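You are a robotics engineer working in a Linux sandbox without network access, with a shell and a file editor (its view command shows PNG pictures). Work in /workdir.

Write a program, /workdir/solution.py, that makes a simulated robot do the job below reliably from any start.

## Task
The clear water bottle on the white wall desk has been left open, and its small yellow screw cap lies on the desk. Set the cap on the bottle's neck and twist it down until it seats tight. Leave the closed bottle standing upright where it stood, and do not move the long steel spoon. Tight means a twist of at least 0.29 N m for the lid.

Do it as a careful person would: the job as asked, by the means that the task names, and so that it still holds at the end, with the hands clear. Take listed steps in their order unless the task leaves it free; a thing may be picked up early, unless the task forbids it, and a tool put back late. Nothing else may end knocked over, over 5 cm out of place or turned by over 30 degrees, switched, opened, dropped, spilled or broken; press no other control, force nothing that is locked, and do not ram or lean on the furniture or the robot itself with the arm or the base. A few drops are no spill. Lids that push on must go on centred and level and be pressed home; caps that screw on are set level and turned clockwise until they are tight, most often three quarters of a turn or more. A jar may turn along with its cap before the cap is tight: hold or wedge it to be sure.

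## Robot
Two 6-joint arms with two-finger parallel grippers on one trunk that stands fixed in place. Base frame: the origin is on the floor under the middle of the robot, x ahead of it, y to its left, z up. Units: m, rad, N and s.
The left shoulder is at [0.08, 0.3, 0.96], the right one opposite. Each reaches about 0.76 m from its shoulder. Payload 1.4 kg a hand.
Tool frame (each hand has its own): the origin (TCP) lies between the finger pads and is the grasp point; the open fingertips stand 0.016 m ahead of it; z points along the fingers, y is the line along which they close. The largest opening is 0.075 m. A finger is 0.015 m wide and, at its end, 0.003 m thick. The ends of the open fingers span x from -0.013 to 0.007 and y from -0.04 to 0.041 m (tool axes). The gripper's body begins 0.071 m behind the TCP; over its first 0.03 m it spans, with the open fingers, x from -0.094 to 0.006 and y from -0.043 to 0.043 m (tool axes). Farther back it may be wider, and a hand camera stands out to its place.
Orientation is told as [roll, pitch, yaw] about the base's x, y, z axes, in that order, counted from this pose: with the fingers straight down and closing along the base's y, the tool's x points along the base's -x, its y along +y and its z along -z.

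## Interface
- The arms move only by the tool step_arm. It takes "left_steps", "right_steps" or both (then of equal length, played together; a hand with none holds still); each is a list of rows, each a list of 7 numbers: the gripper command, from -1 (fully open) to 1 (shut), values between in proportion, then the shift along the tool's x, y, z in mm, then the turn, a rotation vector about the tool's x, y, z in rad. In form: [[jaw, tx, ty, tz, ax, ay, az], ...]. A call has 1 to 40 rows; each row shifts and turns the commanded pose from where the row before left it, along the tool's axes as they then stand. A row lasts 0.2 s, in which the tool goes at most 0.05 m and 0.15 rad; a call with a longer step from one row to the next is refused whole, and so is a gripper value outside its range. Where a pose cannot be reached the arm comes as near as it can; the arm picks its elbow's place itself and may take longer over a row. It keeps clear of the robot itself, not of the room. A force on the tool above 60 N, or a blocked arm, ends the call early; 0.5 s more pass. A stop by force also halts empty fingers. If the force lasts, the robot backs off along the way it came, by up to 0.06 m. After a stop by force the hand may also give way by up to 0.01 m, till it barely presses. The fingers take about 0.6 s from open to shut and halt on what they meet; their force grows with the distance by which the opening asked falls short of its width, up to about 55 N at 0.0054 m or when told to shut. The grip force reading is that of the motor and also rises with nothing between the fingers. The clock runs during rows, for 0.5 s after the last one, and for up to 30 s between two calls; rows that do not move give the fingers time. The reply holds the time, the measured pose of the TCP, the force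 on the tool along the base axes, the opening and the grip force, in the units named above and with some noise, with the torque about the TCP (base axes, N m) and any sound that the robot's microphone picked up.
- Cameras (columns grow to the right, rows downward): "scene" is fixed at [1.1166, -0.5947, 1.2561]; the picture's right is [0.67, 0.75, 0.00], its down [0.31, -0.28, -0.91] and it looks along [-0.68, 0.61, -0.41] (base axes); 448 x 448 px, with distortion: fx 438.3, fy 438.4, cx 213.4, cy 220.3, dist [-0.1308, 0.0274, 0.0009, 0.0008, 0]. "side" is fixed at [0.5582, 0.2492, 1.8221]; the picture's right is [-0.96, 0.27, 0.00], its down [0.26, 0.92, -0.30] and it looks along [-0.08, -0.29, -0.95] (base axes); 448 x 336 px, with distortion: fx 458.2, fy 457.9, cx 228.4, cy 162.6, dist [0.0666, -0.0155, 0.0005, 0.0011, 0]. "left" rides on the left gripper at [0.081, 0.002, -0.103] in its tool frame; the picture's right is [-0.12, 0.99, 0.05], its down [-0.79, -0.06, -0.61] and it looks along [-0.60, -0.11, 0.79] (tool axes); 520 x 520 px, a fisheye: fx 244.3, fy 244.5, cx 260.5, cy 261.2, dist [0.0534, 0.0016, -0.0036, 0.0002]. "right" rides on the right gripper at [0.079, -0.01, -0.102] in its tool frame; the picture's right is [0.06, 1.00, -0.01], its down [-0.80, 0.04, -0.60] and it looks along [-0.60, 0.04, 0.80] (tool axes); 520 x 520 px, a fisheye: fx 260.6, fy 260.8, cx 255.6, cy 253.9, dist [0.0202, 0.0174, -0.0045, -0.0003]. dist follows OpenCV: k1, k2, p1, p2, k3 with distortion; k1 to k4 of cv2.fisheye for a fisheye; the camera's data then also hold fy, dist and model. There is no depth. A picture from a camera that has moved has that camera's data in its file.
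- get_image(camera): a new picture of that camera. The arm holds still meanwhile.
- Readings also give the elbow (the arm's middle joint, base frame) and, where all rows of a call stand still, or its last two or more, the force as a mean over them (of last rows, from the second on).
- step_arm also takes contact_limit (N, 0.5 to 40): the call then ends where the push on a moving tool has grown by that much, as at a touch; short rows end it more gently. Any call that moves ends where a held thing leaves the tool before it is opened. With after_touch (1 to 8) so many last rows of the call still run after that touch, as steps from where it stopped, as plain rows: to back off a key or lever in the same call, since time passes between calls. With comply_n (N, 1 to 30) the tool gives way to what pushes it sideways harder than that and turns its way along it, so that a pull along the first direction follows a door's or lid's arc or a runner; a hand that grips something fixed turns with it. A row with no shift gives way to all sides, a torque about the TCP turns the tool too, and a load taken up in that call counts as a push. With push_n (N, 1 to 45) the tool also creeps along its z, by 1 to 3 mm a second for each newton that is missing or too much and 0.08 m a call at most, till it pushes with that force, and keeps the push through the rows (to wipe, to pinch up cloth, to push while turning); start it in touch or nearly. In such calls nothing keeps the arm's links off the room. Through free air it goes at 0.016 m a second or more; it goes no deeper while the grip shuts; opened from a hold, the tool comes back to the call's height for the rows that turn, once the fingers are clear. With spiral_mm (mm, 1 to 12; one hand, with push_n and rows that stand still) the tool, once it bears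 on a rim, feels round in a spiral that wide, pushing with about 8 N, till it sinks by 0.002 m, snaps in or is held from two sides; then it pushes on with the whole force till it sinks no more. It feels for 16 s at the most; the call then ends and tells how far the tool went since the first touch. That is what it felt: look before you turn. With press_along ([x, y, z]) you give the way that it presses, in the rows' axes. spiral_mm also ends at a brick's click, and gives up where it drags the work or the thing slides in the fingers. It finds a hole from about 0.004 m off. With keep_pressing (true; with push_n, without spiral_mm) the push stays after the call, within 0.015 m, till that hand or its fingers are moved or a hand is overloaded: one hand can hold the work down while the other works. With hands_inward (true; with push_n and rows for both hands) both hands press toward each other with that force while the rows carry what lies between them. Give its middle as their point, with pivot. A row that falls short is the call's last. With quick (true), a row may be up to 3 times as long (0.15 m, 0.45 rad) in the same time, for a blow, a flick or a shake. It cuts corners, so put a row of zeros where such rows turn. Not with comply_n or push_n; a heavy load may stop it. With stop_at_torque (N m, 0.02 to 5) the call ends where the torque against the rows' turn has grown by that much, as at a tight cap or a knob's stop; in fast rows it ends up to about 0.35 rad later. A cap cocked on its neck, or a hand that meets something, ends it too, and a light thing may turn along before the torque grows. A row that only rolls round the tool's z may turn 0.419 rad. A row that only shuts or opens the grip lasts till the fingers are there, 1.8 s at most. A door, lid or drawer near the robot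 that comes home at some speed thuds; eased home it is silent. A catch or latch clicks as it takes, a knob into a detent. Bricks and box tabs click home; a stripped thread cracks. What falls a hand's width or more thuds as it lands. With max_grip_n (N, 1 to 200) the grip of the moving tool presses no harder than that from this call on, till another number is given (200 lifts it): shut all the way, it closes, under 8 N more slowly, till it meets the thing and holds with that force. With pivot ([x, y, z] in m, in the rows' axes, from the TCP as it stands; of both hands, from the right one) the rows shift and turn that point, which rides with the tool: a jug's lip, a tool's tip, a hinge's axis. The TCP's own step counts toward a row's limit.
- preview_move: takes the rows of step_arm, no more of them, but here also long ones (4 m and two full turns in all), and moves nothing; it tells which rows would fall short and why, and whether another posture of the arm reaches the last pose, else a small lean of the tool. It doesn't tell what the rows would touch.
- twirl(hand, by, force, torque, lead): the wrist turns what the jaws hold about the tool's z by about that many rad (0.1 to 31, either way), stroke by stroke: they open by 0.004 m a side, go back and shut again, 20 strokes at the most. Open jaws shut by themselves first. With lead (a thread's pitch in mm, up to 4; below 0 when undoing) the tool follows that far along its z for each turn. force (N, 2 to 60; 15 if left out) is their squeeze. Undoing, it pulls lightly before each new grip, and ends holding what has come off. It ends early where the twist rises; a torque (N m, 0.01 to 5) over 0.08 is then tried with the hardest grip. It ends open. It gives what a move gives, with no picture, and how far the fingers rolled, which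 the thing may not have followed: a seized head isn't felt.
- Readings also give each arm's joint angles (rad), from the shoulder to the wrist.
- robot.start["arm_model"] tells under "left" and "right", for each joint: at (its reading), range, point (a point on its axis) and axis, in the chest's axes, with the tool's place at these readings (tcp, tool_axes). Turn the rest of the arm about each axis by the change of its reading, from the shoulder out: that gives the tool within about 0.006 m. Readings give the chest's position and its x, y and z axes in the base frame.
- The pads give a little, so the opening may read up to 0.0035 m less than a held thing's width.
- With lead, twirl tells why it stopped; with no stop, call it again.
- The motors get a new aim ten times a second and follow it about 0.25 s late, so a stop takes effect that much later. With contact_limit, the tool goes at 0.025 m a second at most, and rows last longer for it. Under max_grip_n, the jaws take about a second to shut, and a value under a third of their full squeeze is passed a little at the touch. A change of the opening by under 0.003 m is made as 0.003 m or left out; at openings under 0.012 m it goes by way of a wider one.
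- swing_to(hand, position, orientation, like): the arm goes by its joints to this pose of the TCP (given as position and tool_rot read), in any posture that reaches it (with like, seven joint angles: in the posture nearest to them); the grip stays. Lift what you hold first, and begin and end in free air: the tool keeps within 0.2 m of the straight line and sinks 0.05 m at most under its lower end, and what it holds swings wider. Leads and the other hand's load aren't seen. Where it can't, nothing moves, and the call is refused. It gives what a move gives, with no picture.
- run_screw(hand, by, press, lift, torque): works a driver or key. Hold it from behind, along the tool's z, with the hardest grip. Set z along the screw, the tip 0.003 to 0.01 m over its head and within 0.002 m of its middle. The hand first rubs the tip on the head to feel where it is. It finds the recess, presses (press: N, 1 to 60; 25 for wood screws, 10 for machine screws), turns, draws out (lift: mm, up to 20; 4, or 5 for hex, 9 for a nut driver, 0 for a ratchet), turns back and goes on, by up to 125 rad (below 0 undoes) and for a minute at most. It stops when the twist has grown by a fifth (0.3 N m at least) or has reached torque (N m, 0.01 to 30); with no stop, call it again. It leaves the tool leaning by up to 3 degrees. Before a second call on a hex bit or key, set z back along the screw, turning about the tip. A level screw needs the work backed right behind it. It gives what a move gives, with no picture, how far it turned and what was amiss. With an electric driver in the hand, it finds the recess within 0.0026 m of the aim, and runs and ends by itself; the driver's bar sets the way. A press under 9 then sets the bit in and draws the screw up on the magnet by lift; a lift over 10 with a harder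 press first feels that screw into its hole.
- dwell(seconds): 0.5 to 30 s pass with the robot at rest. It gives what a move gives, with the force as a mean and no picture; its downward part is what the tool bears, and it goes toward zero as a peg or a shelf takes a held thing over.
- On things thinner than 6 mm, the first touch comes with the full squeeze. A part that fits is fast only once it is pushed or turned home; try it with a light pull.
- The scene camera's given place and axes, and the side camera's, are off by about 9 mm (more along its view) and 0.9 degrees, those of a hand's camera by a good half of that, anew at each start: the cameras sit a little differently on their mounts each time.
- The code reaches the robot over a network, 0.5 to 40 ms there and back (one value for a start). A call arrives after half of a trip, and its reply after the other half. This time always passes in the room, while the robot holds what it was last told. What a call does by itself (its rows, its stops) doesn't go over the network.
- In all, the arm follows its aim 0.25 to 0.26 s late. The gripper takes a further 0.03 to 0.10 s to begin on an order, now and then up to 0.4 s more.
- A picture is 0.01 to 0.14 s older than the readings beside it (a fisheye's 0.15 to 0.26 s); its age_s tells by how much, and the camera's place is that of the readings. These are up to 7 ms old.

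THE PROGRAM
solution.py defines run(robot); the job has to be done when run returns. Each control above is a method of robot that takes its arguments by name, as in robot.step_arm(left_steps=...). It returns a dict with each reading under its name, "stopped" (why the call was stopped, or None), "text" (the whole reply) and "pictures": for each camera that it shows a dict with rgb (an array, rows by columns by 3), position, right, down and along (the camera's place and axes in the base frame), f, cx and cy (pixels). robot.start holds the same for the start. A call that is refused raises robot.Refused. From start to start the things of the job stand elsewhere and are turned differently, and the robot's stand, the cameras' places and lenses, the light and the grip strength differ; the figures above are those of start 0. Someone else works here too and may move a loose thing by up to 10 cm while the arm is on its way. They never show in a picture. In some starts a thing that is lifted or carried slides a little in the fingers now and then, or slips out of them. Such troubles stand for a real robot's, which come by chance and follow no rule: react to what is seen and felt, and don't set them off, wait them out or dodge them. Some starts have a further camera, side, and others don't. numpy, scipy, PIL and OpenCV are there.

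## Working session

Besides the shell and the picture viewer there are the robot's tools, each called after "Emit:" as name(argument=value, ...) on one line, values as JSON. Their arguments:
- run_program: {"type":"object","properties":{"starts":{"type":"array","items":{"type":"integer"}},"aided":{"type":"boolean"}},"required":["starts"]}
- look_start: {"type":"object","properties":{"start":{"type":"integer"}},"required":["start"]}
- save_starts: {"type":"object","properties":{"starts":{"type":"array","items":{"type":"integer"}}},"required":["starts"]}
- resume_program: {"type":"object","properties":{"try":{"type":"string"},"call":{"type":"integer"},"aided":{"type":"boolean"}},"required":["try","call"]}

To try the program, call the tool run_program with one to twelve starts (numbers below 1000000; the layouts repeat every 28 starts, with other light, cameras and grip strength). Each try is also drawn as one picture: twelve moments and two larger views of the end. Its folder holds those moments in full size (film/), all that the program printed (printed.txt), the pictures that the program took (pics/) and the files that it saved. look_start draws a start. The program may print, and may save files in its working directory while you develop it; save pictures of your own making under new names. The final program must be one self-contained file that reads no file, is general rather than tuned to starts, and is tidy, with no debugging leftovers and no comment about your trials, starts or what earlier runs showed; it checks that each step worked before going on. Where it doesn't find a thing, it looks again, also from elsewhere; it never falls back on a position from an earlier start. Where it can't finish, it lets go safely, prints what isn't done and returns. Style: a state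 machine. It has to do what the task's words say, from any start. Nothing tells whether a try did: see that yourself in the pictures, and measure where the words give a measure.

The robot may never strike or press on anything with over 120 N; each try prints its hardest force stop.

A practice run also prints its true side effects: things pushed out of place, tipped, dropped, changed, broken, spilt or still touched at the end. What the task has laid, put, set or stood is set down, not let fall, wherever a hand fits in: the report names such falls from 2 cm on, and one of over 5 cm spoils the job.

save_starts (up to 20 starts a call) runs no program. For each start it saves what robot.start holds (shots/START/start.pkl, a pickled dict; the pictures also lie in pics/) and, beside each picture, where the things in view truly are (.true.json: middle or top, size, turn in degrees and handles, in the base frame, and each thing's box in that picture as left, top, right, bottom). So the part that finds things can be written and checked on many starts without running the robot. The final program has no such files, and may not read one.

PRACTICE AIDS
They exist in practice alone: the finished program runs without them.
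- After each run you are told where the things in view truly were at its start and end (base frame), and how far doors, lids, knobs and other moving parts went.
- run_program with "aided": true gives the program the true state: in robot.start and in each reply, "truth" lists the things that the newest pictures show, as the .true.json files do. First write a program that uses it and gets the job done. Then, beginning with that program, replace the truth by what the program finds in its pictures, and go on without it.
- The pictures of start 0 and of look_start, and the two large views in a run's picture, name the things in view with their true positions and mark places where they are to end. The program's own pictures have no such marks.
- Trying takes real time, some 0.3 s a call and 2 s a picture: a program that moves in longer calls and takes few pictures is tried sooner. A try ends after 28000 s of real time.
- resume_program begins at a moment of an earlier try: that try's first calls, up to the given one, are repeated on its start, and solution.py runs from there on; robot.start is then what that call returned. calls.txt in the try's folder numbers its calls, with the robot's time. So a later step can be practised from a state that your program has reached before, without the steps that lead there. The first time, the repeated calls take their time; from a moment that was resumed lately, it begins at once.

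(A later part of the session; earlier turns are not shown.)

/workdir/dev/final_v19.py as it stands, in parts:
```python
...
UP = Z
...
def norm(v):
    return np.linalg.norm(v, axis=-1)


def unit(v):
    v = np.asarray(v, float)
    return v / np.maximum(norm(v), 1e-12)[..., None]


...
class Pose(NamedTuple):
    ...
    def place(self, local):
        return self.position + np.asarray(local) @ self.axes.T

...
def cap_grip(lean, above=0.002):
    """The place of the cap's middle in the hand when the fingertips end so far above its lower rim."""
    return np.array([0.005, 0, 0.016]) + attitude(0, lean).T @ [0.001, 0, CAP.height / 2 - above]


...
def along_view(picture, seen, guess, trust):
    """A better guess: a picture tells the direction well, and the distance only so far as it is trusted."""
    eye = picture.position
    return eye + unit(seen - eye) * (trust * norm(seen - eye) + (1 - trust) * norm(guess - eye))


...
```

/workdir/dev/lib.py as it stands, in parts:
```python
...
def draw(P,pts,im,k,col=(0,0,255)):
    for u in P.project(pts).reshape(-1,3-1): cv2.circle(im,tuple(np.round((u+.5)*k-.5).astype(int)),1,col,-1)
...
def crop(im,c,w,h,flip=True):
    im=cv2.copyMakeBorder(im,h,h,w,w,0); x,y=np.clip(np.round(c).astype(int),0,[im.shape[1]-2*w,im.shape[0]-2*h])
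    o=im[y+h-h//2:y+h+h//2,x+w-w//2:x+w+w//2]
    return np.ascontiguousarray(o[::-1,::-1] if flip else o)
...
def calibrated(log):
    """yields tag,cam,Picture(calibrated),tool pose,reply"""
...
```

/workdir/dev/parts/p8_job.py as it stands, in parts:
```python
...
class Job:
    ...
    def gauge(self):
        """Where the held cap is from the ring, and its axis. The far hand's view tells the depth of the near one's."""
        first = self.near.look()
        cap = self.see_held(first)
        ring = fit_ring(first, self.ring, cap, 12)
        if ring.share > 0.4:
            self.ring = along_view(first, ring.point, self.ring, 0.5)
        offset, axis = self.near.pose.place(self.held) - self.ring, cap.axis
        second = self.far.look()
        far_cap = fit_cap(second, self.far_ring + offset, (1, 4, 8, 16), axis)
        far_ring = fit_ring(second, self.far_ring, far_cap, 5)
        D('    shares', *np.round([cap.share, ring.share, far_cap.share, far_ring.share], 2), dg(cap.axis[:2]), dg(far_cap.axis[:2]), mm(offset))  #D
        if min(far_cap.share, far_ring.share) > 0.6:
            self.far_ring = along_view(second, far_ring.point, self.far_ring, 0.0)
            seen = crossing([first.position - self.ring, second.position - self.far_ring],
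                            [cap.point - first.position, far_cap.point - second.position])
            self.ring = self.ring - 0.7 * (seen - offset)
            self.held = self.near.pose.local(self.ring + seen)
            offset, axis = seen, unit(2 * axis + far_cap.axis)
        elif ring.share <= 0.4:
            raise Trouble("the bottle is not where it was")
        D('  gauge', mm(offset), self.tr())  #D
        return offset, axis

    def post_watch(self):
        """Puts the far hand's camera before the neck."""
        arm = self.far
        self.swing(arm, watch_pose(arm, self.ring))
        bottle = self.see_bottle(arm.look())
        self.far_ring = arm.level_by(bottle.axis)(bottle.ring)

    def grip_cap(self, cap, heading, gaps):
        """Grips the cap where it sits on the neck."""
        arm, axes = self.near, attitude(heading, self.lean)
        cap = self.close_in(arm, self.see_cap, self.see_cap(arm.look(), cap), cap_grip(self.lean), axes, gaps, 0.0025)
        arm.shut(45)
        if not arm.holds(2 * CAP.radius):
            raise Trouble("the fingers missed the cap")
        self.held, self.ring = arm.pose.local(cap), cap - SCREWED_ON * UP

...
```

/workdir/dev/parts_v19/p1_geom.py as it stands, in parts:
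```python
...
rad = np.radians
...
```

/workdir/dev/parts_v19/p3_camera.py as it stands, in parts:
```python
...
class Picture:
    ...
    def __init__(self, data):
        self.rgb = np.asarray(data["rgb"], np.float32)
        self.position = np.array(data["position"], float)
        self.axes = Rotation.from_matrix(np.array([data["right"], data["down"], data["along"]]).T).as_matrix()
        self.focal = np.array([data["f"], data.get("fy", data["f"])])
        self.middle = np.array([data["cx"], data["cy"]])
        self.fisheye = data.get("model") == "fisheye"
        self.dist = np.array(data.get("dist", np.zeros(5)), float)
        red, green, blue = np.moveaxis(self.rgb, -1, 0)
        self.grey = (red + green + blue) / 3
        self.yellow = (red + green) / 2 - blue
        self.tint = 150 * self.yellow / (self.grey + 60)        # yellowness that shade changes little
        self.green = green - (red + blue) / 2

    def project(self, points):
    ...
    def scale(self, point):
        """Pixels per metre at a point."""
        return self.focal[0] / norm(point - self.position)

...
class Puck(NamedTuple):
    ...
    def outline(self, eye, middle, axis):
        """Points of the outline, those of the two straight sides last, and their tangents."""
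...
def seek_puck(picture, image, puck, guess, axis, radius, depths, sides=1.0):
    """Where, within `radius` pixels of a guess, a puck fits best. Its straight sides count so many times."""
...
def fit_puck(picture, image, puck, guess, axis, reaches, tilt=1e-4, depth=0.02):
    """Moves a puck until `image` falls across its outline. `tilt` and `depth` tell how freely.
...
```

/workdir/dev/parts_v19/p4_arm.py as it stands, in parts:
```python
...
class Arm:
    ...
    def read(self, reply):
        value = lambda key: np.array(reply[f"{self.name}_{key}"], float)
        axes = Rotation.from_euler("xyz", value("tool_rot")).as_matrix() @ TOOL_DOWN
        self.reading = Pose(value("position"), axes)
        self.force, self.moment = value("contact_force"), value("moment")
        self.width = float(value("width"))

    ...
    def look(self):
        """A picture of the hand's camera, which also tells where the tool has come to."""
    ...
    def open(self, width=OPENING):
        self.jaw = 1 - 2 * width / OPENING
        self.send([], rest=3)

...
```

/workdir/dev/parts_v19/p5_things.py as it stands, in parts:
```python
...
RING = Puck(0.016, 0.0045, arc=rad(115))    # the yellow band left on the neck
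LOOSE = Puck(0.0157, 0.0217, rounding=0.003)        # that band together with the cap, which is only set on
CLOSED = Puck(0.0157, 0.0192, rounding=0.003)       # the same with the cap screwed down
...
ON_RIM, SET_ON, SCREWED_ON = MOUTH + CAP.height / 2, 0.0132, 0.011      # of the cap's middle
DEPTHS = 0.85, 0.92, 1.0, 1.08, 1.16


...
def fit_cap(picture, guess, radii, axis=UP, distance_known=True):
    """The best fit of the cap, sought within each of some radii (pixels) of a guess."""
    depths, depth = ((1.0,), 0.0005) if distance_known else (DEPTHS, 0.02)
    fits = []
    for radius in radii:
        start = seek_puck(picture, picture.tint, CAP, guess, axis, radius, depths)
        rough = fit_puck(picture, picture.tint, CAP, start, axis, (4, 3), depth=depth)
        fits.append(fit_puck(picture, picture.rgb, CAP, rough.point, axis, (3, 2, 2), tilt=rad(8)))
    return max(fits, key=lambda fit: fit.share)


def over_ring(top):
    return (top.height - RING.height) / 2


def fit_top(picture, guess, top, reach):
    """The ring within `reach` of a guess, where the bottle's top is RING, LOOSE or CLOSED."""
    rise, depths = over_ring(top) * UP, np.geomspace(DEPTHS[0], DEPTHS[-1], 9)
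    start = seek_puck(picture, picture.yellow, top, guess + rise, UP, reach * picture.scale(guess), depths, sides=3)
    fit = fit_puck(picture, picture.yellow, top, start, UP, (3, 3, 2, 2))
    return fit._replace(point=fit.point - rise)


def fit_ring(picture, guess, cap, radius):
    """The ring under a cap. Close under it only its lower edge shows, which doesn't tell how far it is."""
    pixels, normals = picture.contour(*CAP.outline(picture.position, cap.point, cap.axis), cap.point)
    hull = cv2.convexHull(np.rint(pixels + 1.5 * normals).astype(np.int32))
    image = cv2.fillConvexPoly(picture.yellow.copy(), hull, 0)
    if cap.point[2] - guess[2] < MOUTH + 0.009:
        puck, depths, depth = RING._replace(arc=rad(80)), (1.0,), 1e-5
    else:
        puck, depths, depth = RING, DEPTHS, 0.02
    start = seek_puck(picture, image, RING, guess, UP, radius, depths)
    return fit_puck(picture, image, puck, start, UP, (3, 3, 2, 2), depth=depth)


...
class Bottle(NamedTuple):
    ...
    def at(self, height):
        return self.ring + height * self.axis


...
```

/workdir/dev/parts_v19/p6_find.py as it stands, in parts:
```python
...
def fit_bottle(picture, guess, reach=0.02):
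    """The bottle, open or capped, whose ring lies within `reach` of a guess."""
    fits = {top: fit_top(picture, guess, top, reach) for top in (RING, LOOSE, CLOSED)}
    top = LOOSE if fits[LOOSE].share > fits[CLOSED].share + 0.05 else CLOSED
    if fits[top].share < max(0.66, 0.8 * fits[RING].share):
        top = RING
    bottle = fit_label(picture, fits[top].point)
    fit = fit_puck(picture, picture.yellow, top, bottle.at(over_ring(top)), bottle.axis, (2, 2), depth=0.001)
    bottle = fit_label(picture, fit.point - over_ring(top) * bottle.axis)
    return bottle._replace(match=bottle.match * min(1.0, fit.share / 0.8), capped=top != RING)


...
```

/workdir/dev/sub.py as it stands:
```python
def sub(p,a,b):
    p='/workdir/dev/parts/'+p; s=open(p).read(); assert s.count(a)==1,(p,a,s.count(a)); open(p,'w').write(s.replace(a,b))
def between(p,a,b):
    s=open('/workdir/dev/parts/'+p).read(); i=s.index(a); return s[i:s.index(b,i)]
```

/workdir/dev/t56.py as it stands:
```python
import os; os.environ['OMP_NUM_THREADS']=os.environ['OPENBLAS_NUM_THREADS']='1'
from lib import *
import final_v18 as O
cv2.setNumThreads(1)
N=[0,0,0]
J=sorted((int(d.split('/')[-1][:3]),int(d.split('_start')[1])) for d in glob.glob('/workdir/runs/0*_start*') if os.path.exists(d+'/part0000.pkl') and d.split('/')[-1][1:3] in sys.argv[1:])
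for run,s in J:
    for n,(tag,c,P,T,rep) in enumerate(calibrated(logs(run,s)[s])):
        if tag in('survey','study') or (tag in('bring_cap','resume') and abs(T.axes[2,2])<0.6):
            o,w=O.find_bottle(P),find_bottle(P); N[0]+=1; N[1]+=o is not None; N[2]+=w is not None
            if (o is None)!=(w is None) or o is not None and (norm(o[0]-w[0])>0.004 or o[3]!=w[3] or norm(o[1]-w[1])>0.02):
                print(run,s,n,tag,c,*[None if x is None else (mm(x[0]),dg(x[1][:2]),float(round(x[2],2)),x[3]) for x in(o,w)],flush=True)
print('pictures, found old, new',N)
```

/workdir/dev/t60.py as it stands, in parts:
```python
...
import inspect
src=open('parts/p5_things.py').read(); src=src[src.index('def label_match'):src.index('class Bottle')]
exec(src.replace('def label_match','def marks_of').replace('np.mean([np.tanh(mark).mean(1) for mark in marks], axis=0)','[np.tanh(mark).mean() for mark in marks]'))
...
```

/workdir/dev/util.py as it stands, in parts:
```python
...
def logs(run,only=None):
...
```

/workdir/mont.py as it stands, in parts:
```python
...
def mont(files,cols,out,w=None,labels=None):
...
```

View /workdir/m1.png

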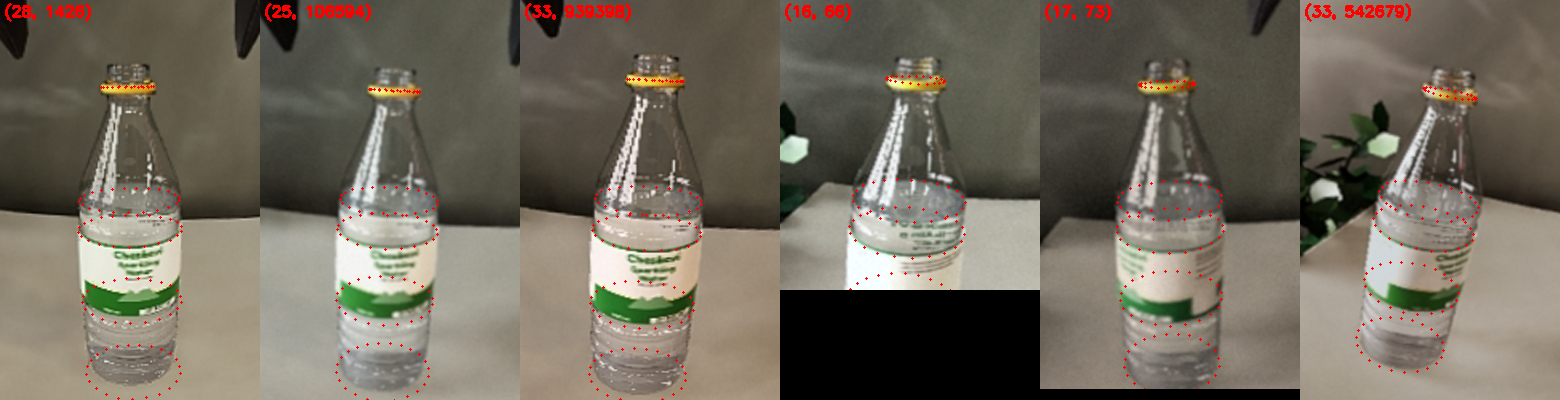

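```bash
cd /workdir/dev && python - <<'E'
from sub import *
sub('p3_camera.py','''        self.green = green - (red + blue) / 2
''','''        glare = np.maximum(self.grey - cv2.medianBlur(self.grey.astype(np.uint8), 31) - 30, 0)
        self.sheen = self.yellow + 0.6 * glare                  # yellow together with the white glare on it
        self.green = green - (red + blue) / 2
''')
sub('p5_things.py',between('p5_things.py','def fit_top','def fit_ring'),'''def image_of(picture, top):
    """Glare can hide an end of the narrow ring, but on the bare neck it would pass for a cap."""
    return picture.sheen if top == RING else picture.yellow


def fit_top(picture, guess, top, reach):
    """The ring within `reach` of a guess, where the bottle's top is RING, LOOSE or CLOSED."""
    image, rise, depths = image_of(picture, top), over_ring(top) * UP, np.geomspace(DEPTHS[0], DEPTHS[-1], 9)
    start = seek_puck(picture, image, top, guess + rise, UP, reach * picture.scale(guess), depths, sides=3)
    fit = fit_puck(picture, image, top, start, UP, (3, 3, 2, 2))
    return fit._replace(point=fit.point - rise)


''')
sub('p5_things.py','cv2.fillConvexPoly(picture.yellow.copy(), hull, 0)','cv2.fillConvexPoly(picture.sheen.copy(), hull, 0)')
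sub('p6_find.py','fit = fit_puck(picture, picture.yellow, top, bottle.at(over_ring(top)), bottle.axis, (2, 2), depth=0.001)','fit = fit_puck(picture, image_of(picture, top), top, bottle.at(over_ring(top)), bottle.axis, (2, 2), depth=0.001)')
E
cat > t61.py <<'E'
import os; os.environ['OMP_NUM_THREADS']=os.environ['OPENBLAS_NUM_THREADS']='1'
from lib import *
import final_v19 as O
cv2.setNumThreads(1)
J=sorted((int(d.split('/')[-1][:3]),int(d.split('_start')[1])) for d in glob.glob('/workdir/runs/0*_start*') if os.path.exists(d+'/part0000.pkl') and d.split('/')[-1][1:3] in ('16','17','18','28'))
R={'near':[],'far':[]}
for run,s in J:
    near='right' if s%28==24 else 'left'; fr=None
    for n,(tag,c,P,T,rep) in enumerate(calibrated(logs(run,s)[s])):
        if tag not in('bring_cap','seat_cap'): continue
        if c==near:
            lean=np.arccos(-T.axes[2,2]); cap=fit_cap(P,T.place(cap_grip(lean)),(6,16))
            if fr is None: ring=O.fit_ring(P,cap.point-0.04*UP+0.05*T.axes[:,2],cap,30).point; rr=30
            else: rr=12
            g=ring; o,w=O.fit_ring(P,ring,cap,rr),fit_ring(P,ring,cap,rr); ring=along_view(P,o.point,ring,0.5); off=cap.point-ring
        elif fr is None:
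            fr=fit_bottle(P,P.position+0.24*unit(P.axes[:,2]*[1,1,0])-0.02*UP,0.05).ring; continue
        else:
            fc=fit_cap(P,fr+off,(1,4,8,16)); o,w=O.fit_ring(P,fr,fc,5),fit_ring(P,fr,fc,5); g=fr
        ray=unit(g-P.position); side=unit(np.cross(ray,UP)); e=along_view(P,w.point,g,0)-along_view(P,o.point,g,0)
        R['near' if c==near else 'far'].append([1000*e@side,1000*e@np.cross(side,ray),1000*(w.point-o.point)@ray,o.share,w.share,run,s,n])
for k,r in R.items():
    r=np.array(r); print(k,len(r)); print(np.percentile(r[:,:5],[0,2,10,50,90,98,100],axis=0).round(2)); print(r[np.argsort(-norm(r[:,:2]))[:6]].round(2))
E
(python t56.py 22 21 > t56a.txt 2>&1 &); time timeout 570 python t61.py
```

```text
near 286
[[ -1.92  -1.04 -14.64   0.51   0.42]
 [ -0.15  -0.11  -0.87   0.56   0.53]
 [ -0.06  -0.04  -0.27   0.74   0.75]
 [ -0.     0.01   0.     0.92   0.92]
 [  0.05   0.27   0.6    1.     1.  ]
 [  0.44   0.49   1.51   1.     1.  ]
 [  1.59   0.72  20.38   1.     1.  ]]
[[ -1.92   0.51 -14.64   0.62   0.63  18.   106.    22.  ]
 [  1.59  -1.04  20.38   0.64   0.71  18.    87.    16.  ]
 [ -1.61   0.22 -11.74   0.56   0.62  18.   106.    20.  ]
 [  1.31  -0.7   16.96   0.6    0.73  18.    87.    22.  ]
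 [ -0.73   0.72  -0.02   0.51   0.42  17.    78.    18.  ]
 [  0.8    0.55  -9.09   0.99   0.84  17.    77.    10.  ]]
far 244
[[ -3.55  -0.91 -67.63   0.42   0.55]
 [ -0.16  -0.35  -1.79   0.56   0.67]
 [  0.    -0.13  -0.01   0.73   0.77]
 [  0.14   0.1    0.92   0.9    0.86]
 [  0.37   0.21   5.28   1.     0.99]
 [  0.9    0.29   7.65   1.     1.  ]
 [  1.65   1.1   14.07   1.     1.  ]]
[[  -3.55    0.95  -67.53    0.9     1.     18.    112.     17.  ]
 [  -3.5     0.93  -67.63    0.88    0.99   18.    112.     15.  ]
 [  -3.43    1.1   -65.26    0.96    0.95   18.    112.     13.  ]
 [   1.65   -0.25    0.      0.42    0.55   28.   1403.     23.  ]
 [   1.57    0.06    0.      0.49    0.63   28.   1403.     25.  ]
 [   1.23    0.14   -0.      0.89    0.85   28.   1412.     39.  ]]
real	1m35.127s
user	1m27.879s
sys	0m4.885s
```

```bash
cd /workdir/dev && python - <<'E'
s=open('t61.py').read()
s=s.replace("for run,s in J:","SH={(18,106,22),(18,87,16),(18,106,20),(18,87,22),(17,78,18),(17,77,10),(28,1403,23),(28,1412,39)};ims=[];lab=[]\nfor run,s in sorted({k[:2] for k in SH}):")
s=s[:s.index("for k,r in R.items()")]+'''        if (run,s,n) in SH:
            k=3.5 if c==near else 7; im=big(P,k)
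            for f,col in((o,(255,0,0)),(w,(0,0,255))): draw(P,RING.outline(P.position,f.point,UP)[0],im,k,col)
            ims.append(crop(im,P.project(w.point+0.006*UP)*k,380,300)); lab.append(f'{s} {n} {c}')
mont(ims,4,'/workdir/m1.png',labels=lab)
'''
open('t62.py','w').write(s)
E
python t62.py; cat t56a.txt | cut -c1-200
```

```text
21 168 1 survey right ([524.8, 196.7, 936.8], [-2.0, 0.4], 0.5699999928474426, False) ([529.1, 203.1, 934.1], [0.0, 1.9], 0.5799999833106995, False)
21 168 13 bring_cap right ([515.3, 202.2, 947.0], [0.7, -0.9], 0.6600000262260437, False) ([511.5, 197.8, 948.8], [-0.7, -2.3], 0.7099999785423279, False)
21 168 15 bring_cap right ([515.1, 201.6, 946.6], [0.4, -1.2], 0.6899999976158142, False) ([510.0, 195.6, 948.9], [-1.5, -3.2], 0.69, False)
21 170 11 bring_cap right ([522.0, 264.7, 943.4], [-0.4, -3.1], 0.5600000023841858, False) ([525.6, 268.5, 942.5], [1.7, -1.0], 0.5099999904632568, False)
21 170 13 bring_cap right ([521.5, 264.0, 943.6], [-0.7, -3.4], 0.550000011920929, False) ([525.6, 268.6, 942.4], [1.8, -1.0], 0.5099999904632568, False)
21 179 11 bring_cap right ([461.0, 282.2, 951.3], [3.4, -2.8], 0.52, False) ([455.8, 279.9, 952.2], [0.3, -4.5], 0.6299999952316284, False)
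21 179 13 bring_cap right ([453.7, 277.1, 953.3], [-0.5, -5.7], 0.56, False) ([456.2, 280.6, 952.4], [0.9, -3.4], 0.6000000238418579, False)
21 179 94 bring_cap right ([453.5, 276.8, 953.9], [-0.6, -5.7], 0.54, False) ([457.7, 282.6, 952.3], [1.3, -2.7], 0.5799999833106995, False)
21 179 96 bring_cap right None ([456.4, 280.9, 952.7], [0.7, -3.7], 0.5899999737739563, False)
```

View /workdir/m1.png

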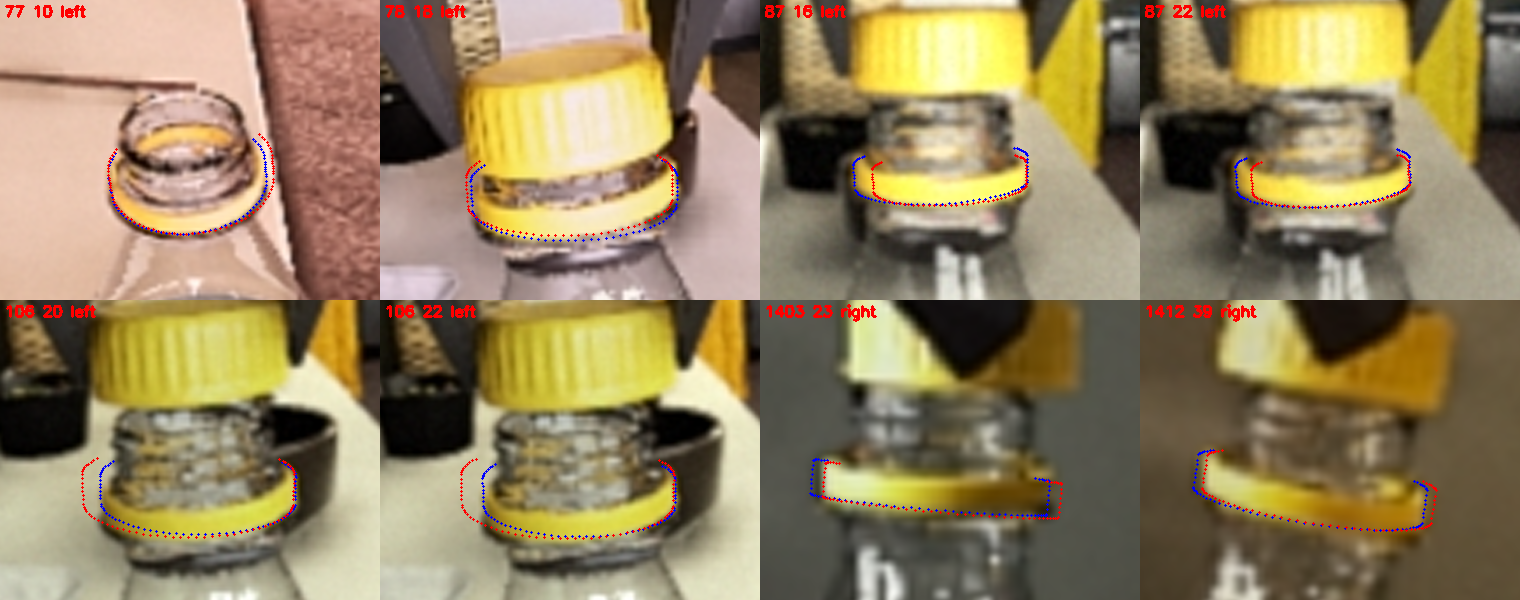

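```bash
cd /workdir/dev && pkill -f t56.py; python - <<'E'
from sub import *
sub('p3_camera.py','''        glare = np.maximum(self.grey - cv2.medianBlur(self.grey.astype(np.uint8), 31) - 30, 0)
        self.sheen = self.yellow + 0.6 * glare                  # yellow together with the white glare on it
        self.green = green - (red + blue) / 2
''','''        self.green = green - (red + blue) / 2
        self.band = self.yellow                                 # where the neck's yellow band is sought

    def with_glare(self):
        """Before the darker wall, the white glare on the band can be counted as part of it."""
        glare = np.maximum(self.grey - cv2.medianBlur(self.grey.astype(np.uint8), 31) - 30, 0)
        self.band = self.yellow + 0.6 * glare
        return self
''')
sub('p5_things.py','''    """Glare can hide an end of the narrow ring, but on the bare neck it would pass for a cap."""
    return picture.sheen if''','''    """Glare on the bare neck must not pass for a cap."""
    return picture.band if''')
sub('p5_things.py','picture.sheen.copy()','picture.band.copy()')
sub('p5_things.py','''    image, rise, depths = image_of(picture, top), over_ring(top) * UP, np.geomspace(DEPTHS[0], DEPTHS[-1], 9)
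    start = seek_puck(picture, image, top, guess + rise, UP, reach * picture.scale(guess), depths, sides=3)''','''    image, rise = image_of(picture, top), over_ring(top) * UP
    start = seek_puck(picture, image, top, guess + rise, UP, reach * picture.scale(guess), RING_DEPTHS, sides=3)''')
sub('p5_things.py','DEPTHS = 0.85, 0.92, 1.0, 1.08, 1.16\n','# the distances at which they are sought, as shares of the guessed one\nCAP_DEPTHS, RING_DEPTHS = (0.85, 0.92, 1.0, 1.08, 1.16), np.geomspace(0.85, 1.16, 9)\n')
sub('p5_things.py','else (DEPTHS, 0.02)','else (CAP_DEPTHS, 0.02)')
sub('p5_things.py','''        puck, depths, depth = RING._replace(arc=rad(80)), (1.0,), 1e-5
    else:
        puck, depths, depth = RING, DEPTHS, 0.02
    start = seek_puck(picture, image, RING, guess, UP, radius, depths)''','''        puck, depths, depth, sides = RING._replace(arc=rad(80)), (1.0,), 1e-5, 1
    else:
        puck, depths, depth, sides = RING, RING_DEPTHS, 0.02, 3
    start = seek_puck(picture, image, RING, guess, UP, radius, depths, sides)''')
sub('p8_job.py','second = self.far.look()','second = self.far.look().with_glare()')
print(between('p8_job.py','    def post_watch','    def grip_cap'))
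s=open('t61.py').read()
s=s.replace("        if c==near:\n","        if c!=near: P.with_glare()\n        if c==near:\n")
open('t61.py','w').write(s)
E
time python t61.py
```

```text
    def post_watch(self):
        """Puts the far hand's camera before the neck."""
        arm = self.far
        self.swing(arm, watch_pose(arm, self.ring))
        bottle = self.see_bottle(arm.look())
        self.far_ring = arm.level_by(bottle.axis)(bottle.ring)


near 286
[[-0.07 -0.11 -0.64  0.51  0.51]
 [-0.   -0.   -0.06  0.56  0.56]
 [-0.   -0.   -0.    0.74  0.74]
 [ 0.    0.    0.    0.92  0.92]
 [ 0.    0.    0.    1.    1.  ]
 [ 0.    0.01  0.01  1.    1.  ]
 [ 0.03  0.05  0.62  1.    1.  ]]
[[  0.03  -0.11   0.62   0.64   0.67  18.    87.    20.  ]
 [ -0.07   0.04  -0.63   0.79   0.81  18.    84.    20.  ]
 [ -0.06   0.05  -0.64   0.75   0.77  18.    84.    24.  ]
 [ -0.    -0.03   0.01   0.62   0.63  18.   106.    22.  ]
 [ -0.02   0.01  -0.2    0.75   0.75  18.    84.    16.  ]
 [ -0.01   0.02  -0.17   0.79   0.78  18.    87.    12.  ]]
far 244
[[ -3.55  -0.91 -67.62   0.42   0.55]
 [ -0.15  -0.35  -1.88   0.56   0.67]
 [  0.    -0.13  -0.01   0.73   0.77]
 [  0.14   0.1    0.92   0.9    0.87]
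 [  0.37   0.21   5.16   1.     0.99]
 [  0.9    0.29   7.54   1.     1.  ]
 [  1.65   1.1   14.21   1.     1.  ]]
[[  -3.55    0.95  -67.53    0.9     1.     18.    112.     17.  ]
 [  -3.5     0.93  -67.62    0.88    0.99   18.    112.     15.  ]
 [  -3.43    1.1   -65.24    0.96    0.95   18.    112.     13.  ]
 [   1.65   -0.25    0.      0.42    0.55   28.   1403.     23.  ]
 [   1.57    0.06    0.      0.49    0.63   28.   1403.     25.  ]
 [   1.23    0.14   -0.      0.89    0.85   28.   1412.     39.  ]]
real	1m23.254s
user	1m18.916s
sys	0m3.910s
```

```bash
cd /workdir; ls; ls dev/parts; wc -l dev/parts/*; cat dev/build.sh
```

```text
__pycache__
dev
m1.png
m2.png
mont.py
pics
runs
shots
solution.py
start0
summ.py
p0_head.py
p1_geom.py
p2_link.py
p3_camera.py
p4_arm.py
p5_things.py
p6_find.py
p7_plan.py
p8_job.py
   16 dev/parts/p0_head.py
   84 dev/parts/p1_geom.py
   83 dev/parts/p2_link.py
  211 dev/parts/p3_camera.py
  241 dev/parts/p4_arm.py
  134 dev/parts/p5_things.py
  101 dev/parts/p6_find.py
  105 dev/parts/p7_plan.py
  513 dev/parts/p8_job.py
 1488 total
#!/bin/bash
cd /workdir/dev
if [ "$1" = final ]; then cat parts/p*.py | grep -v '#D$' > ../solution.py
else cat parts/p*.py logwrap.py faults.py > ../solution.py; fi
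python -m py_compile ../solution.py && wc -l ../solution.py
```

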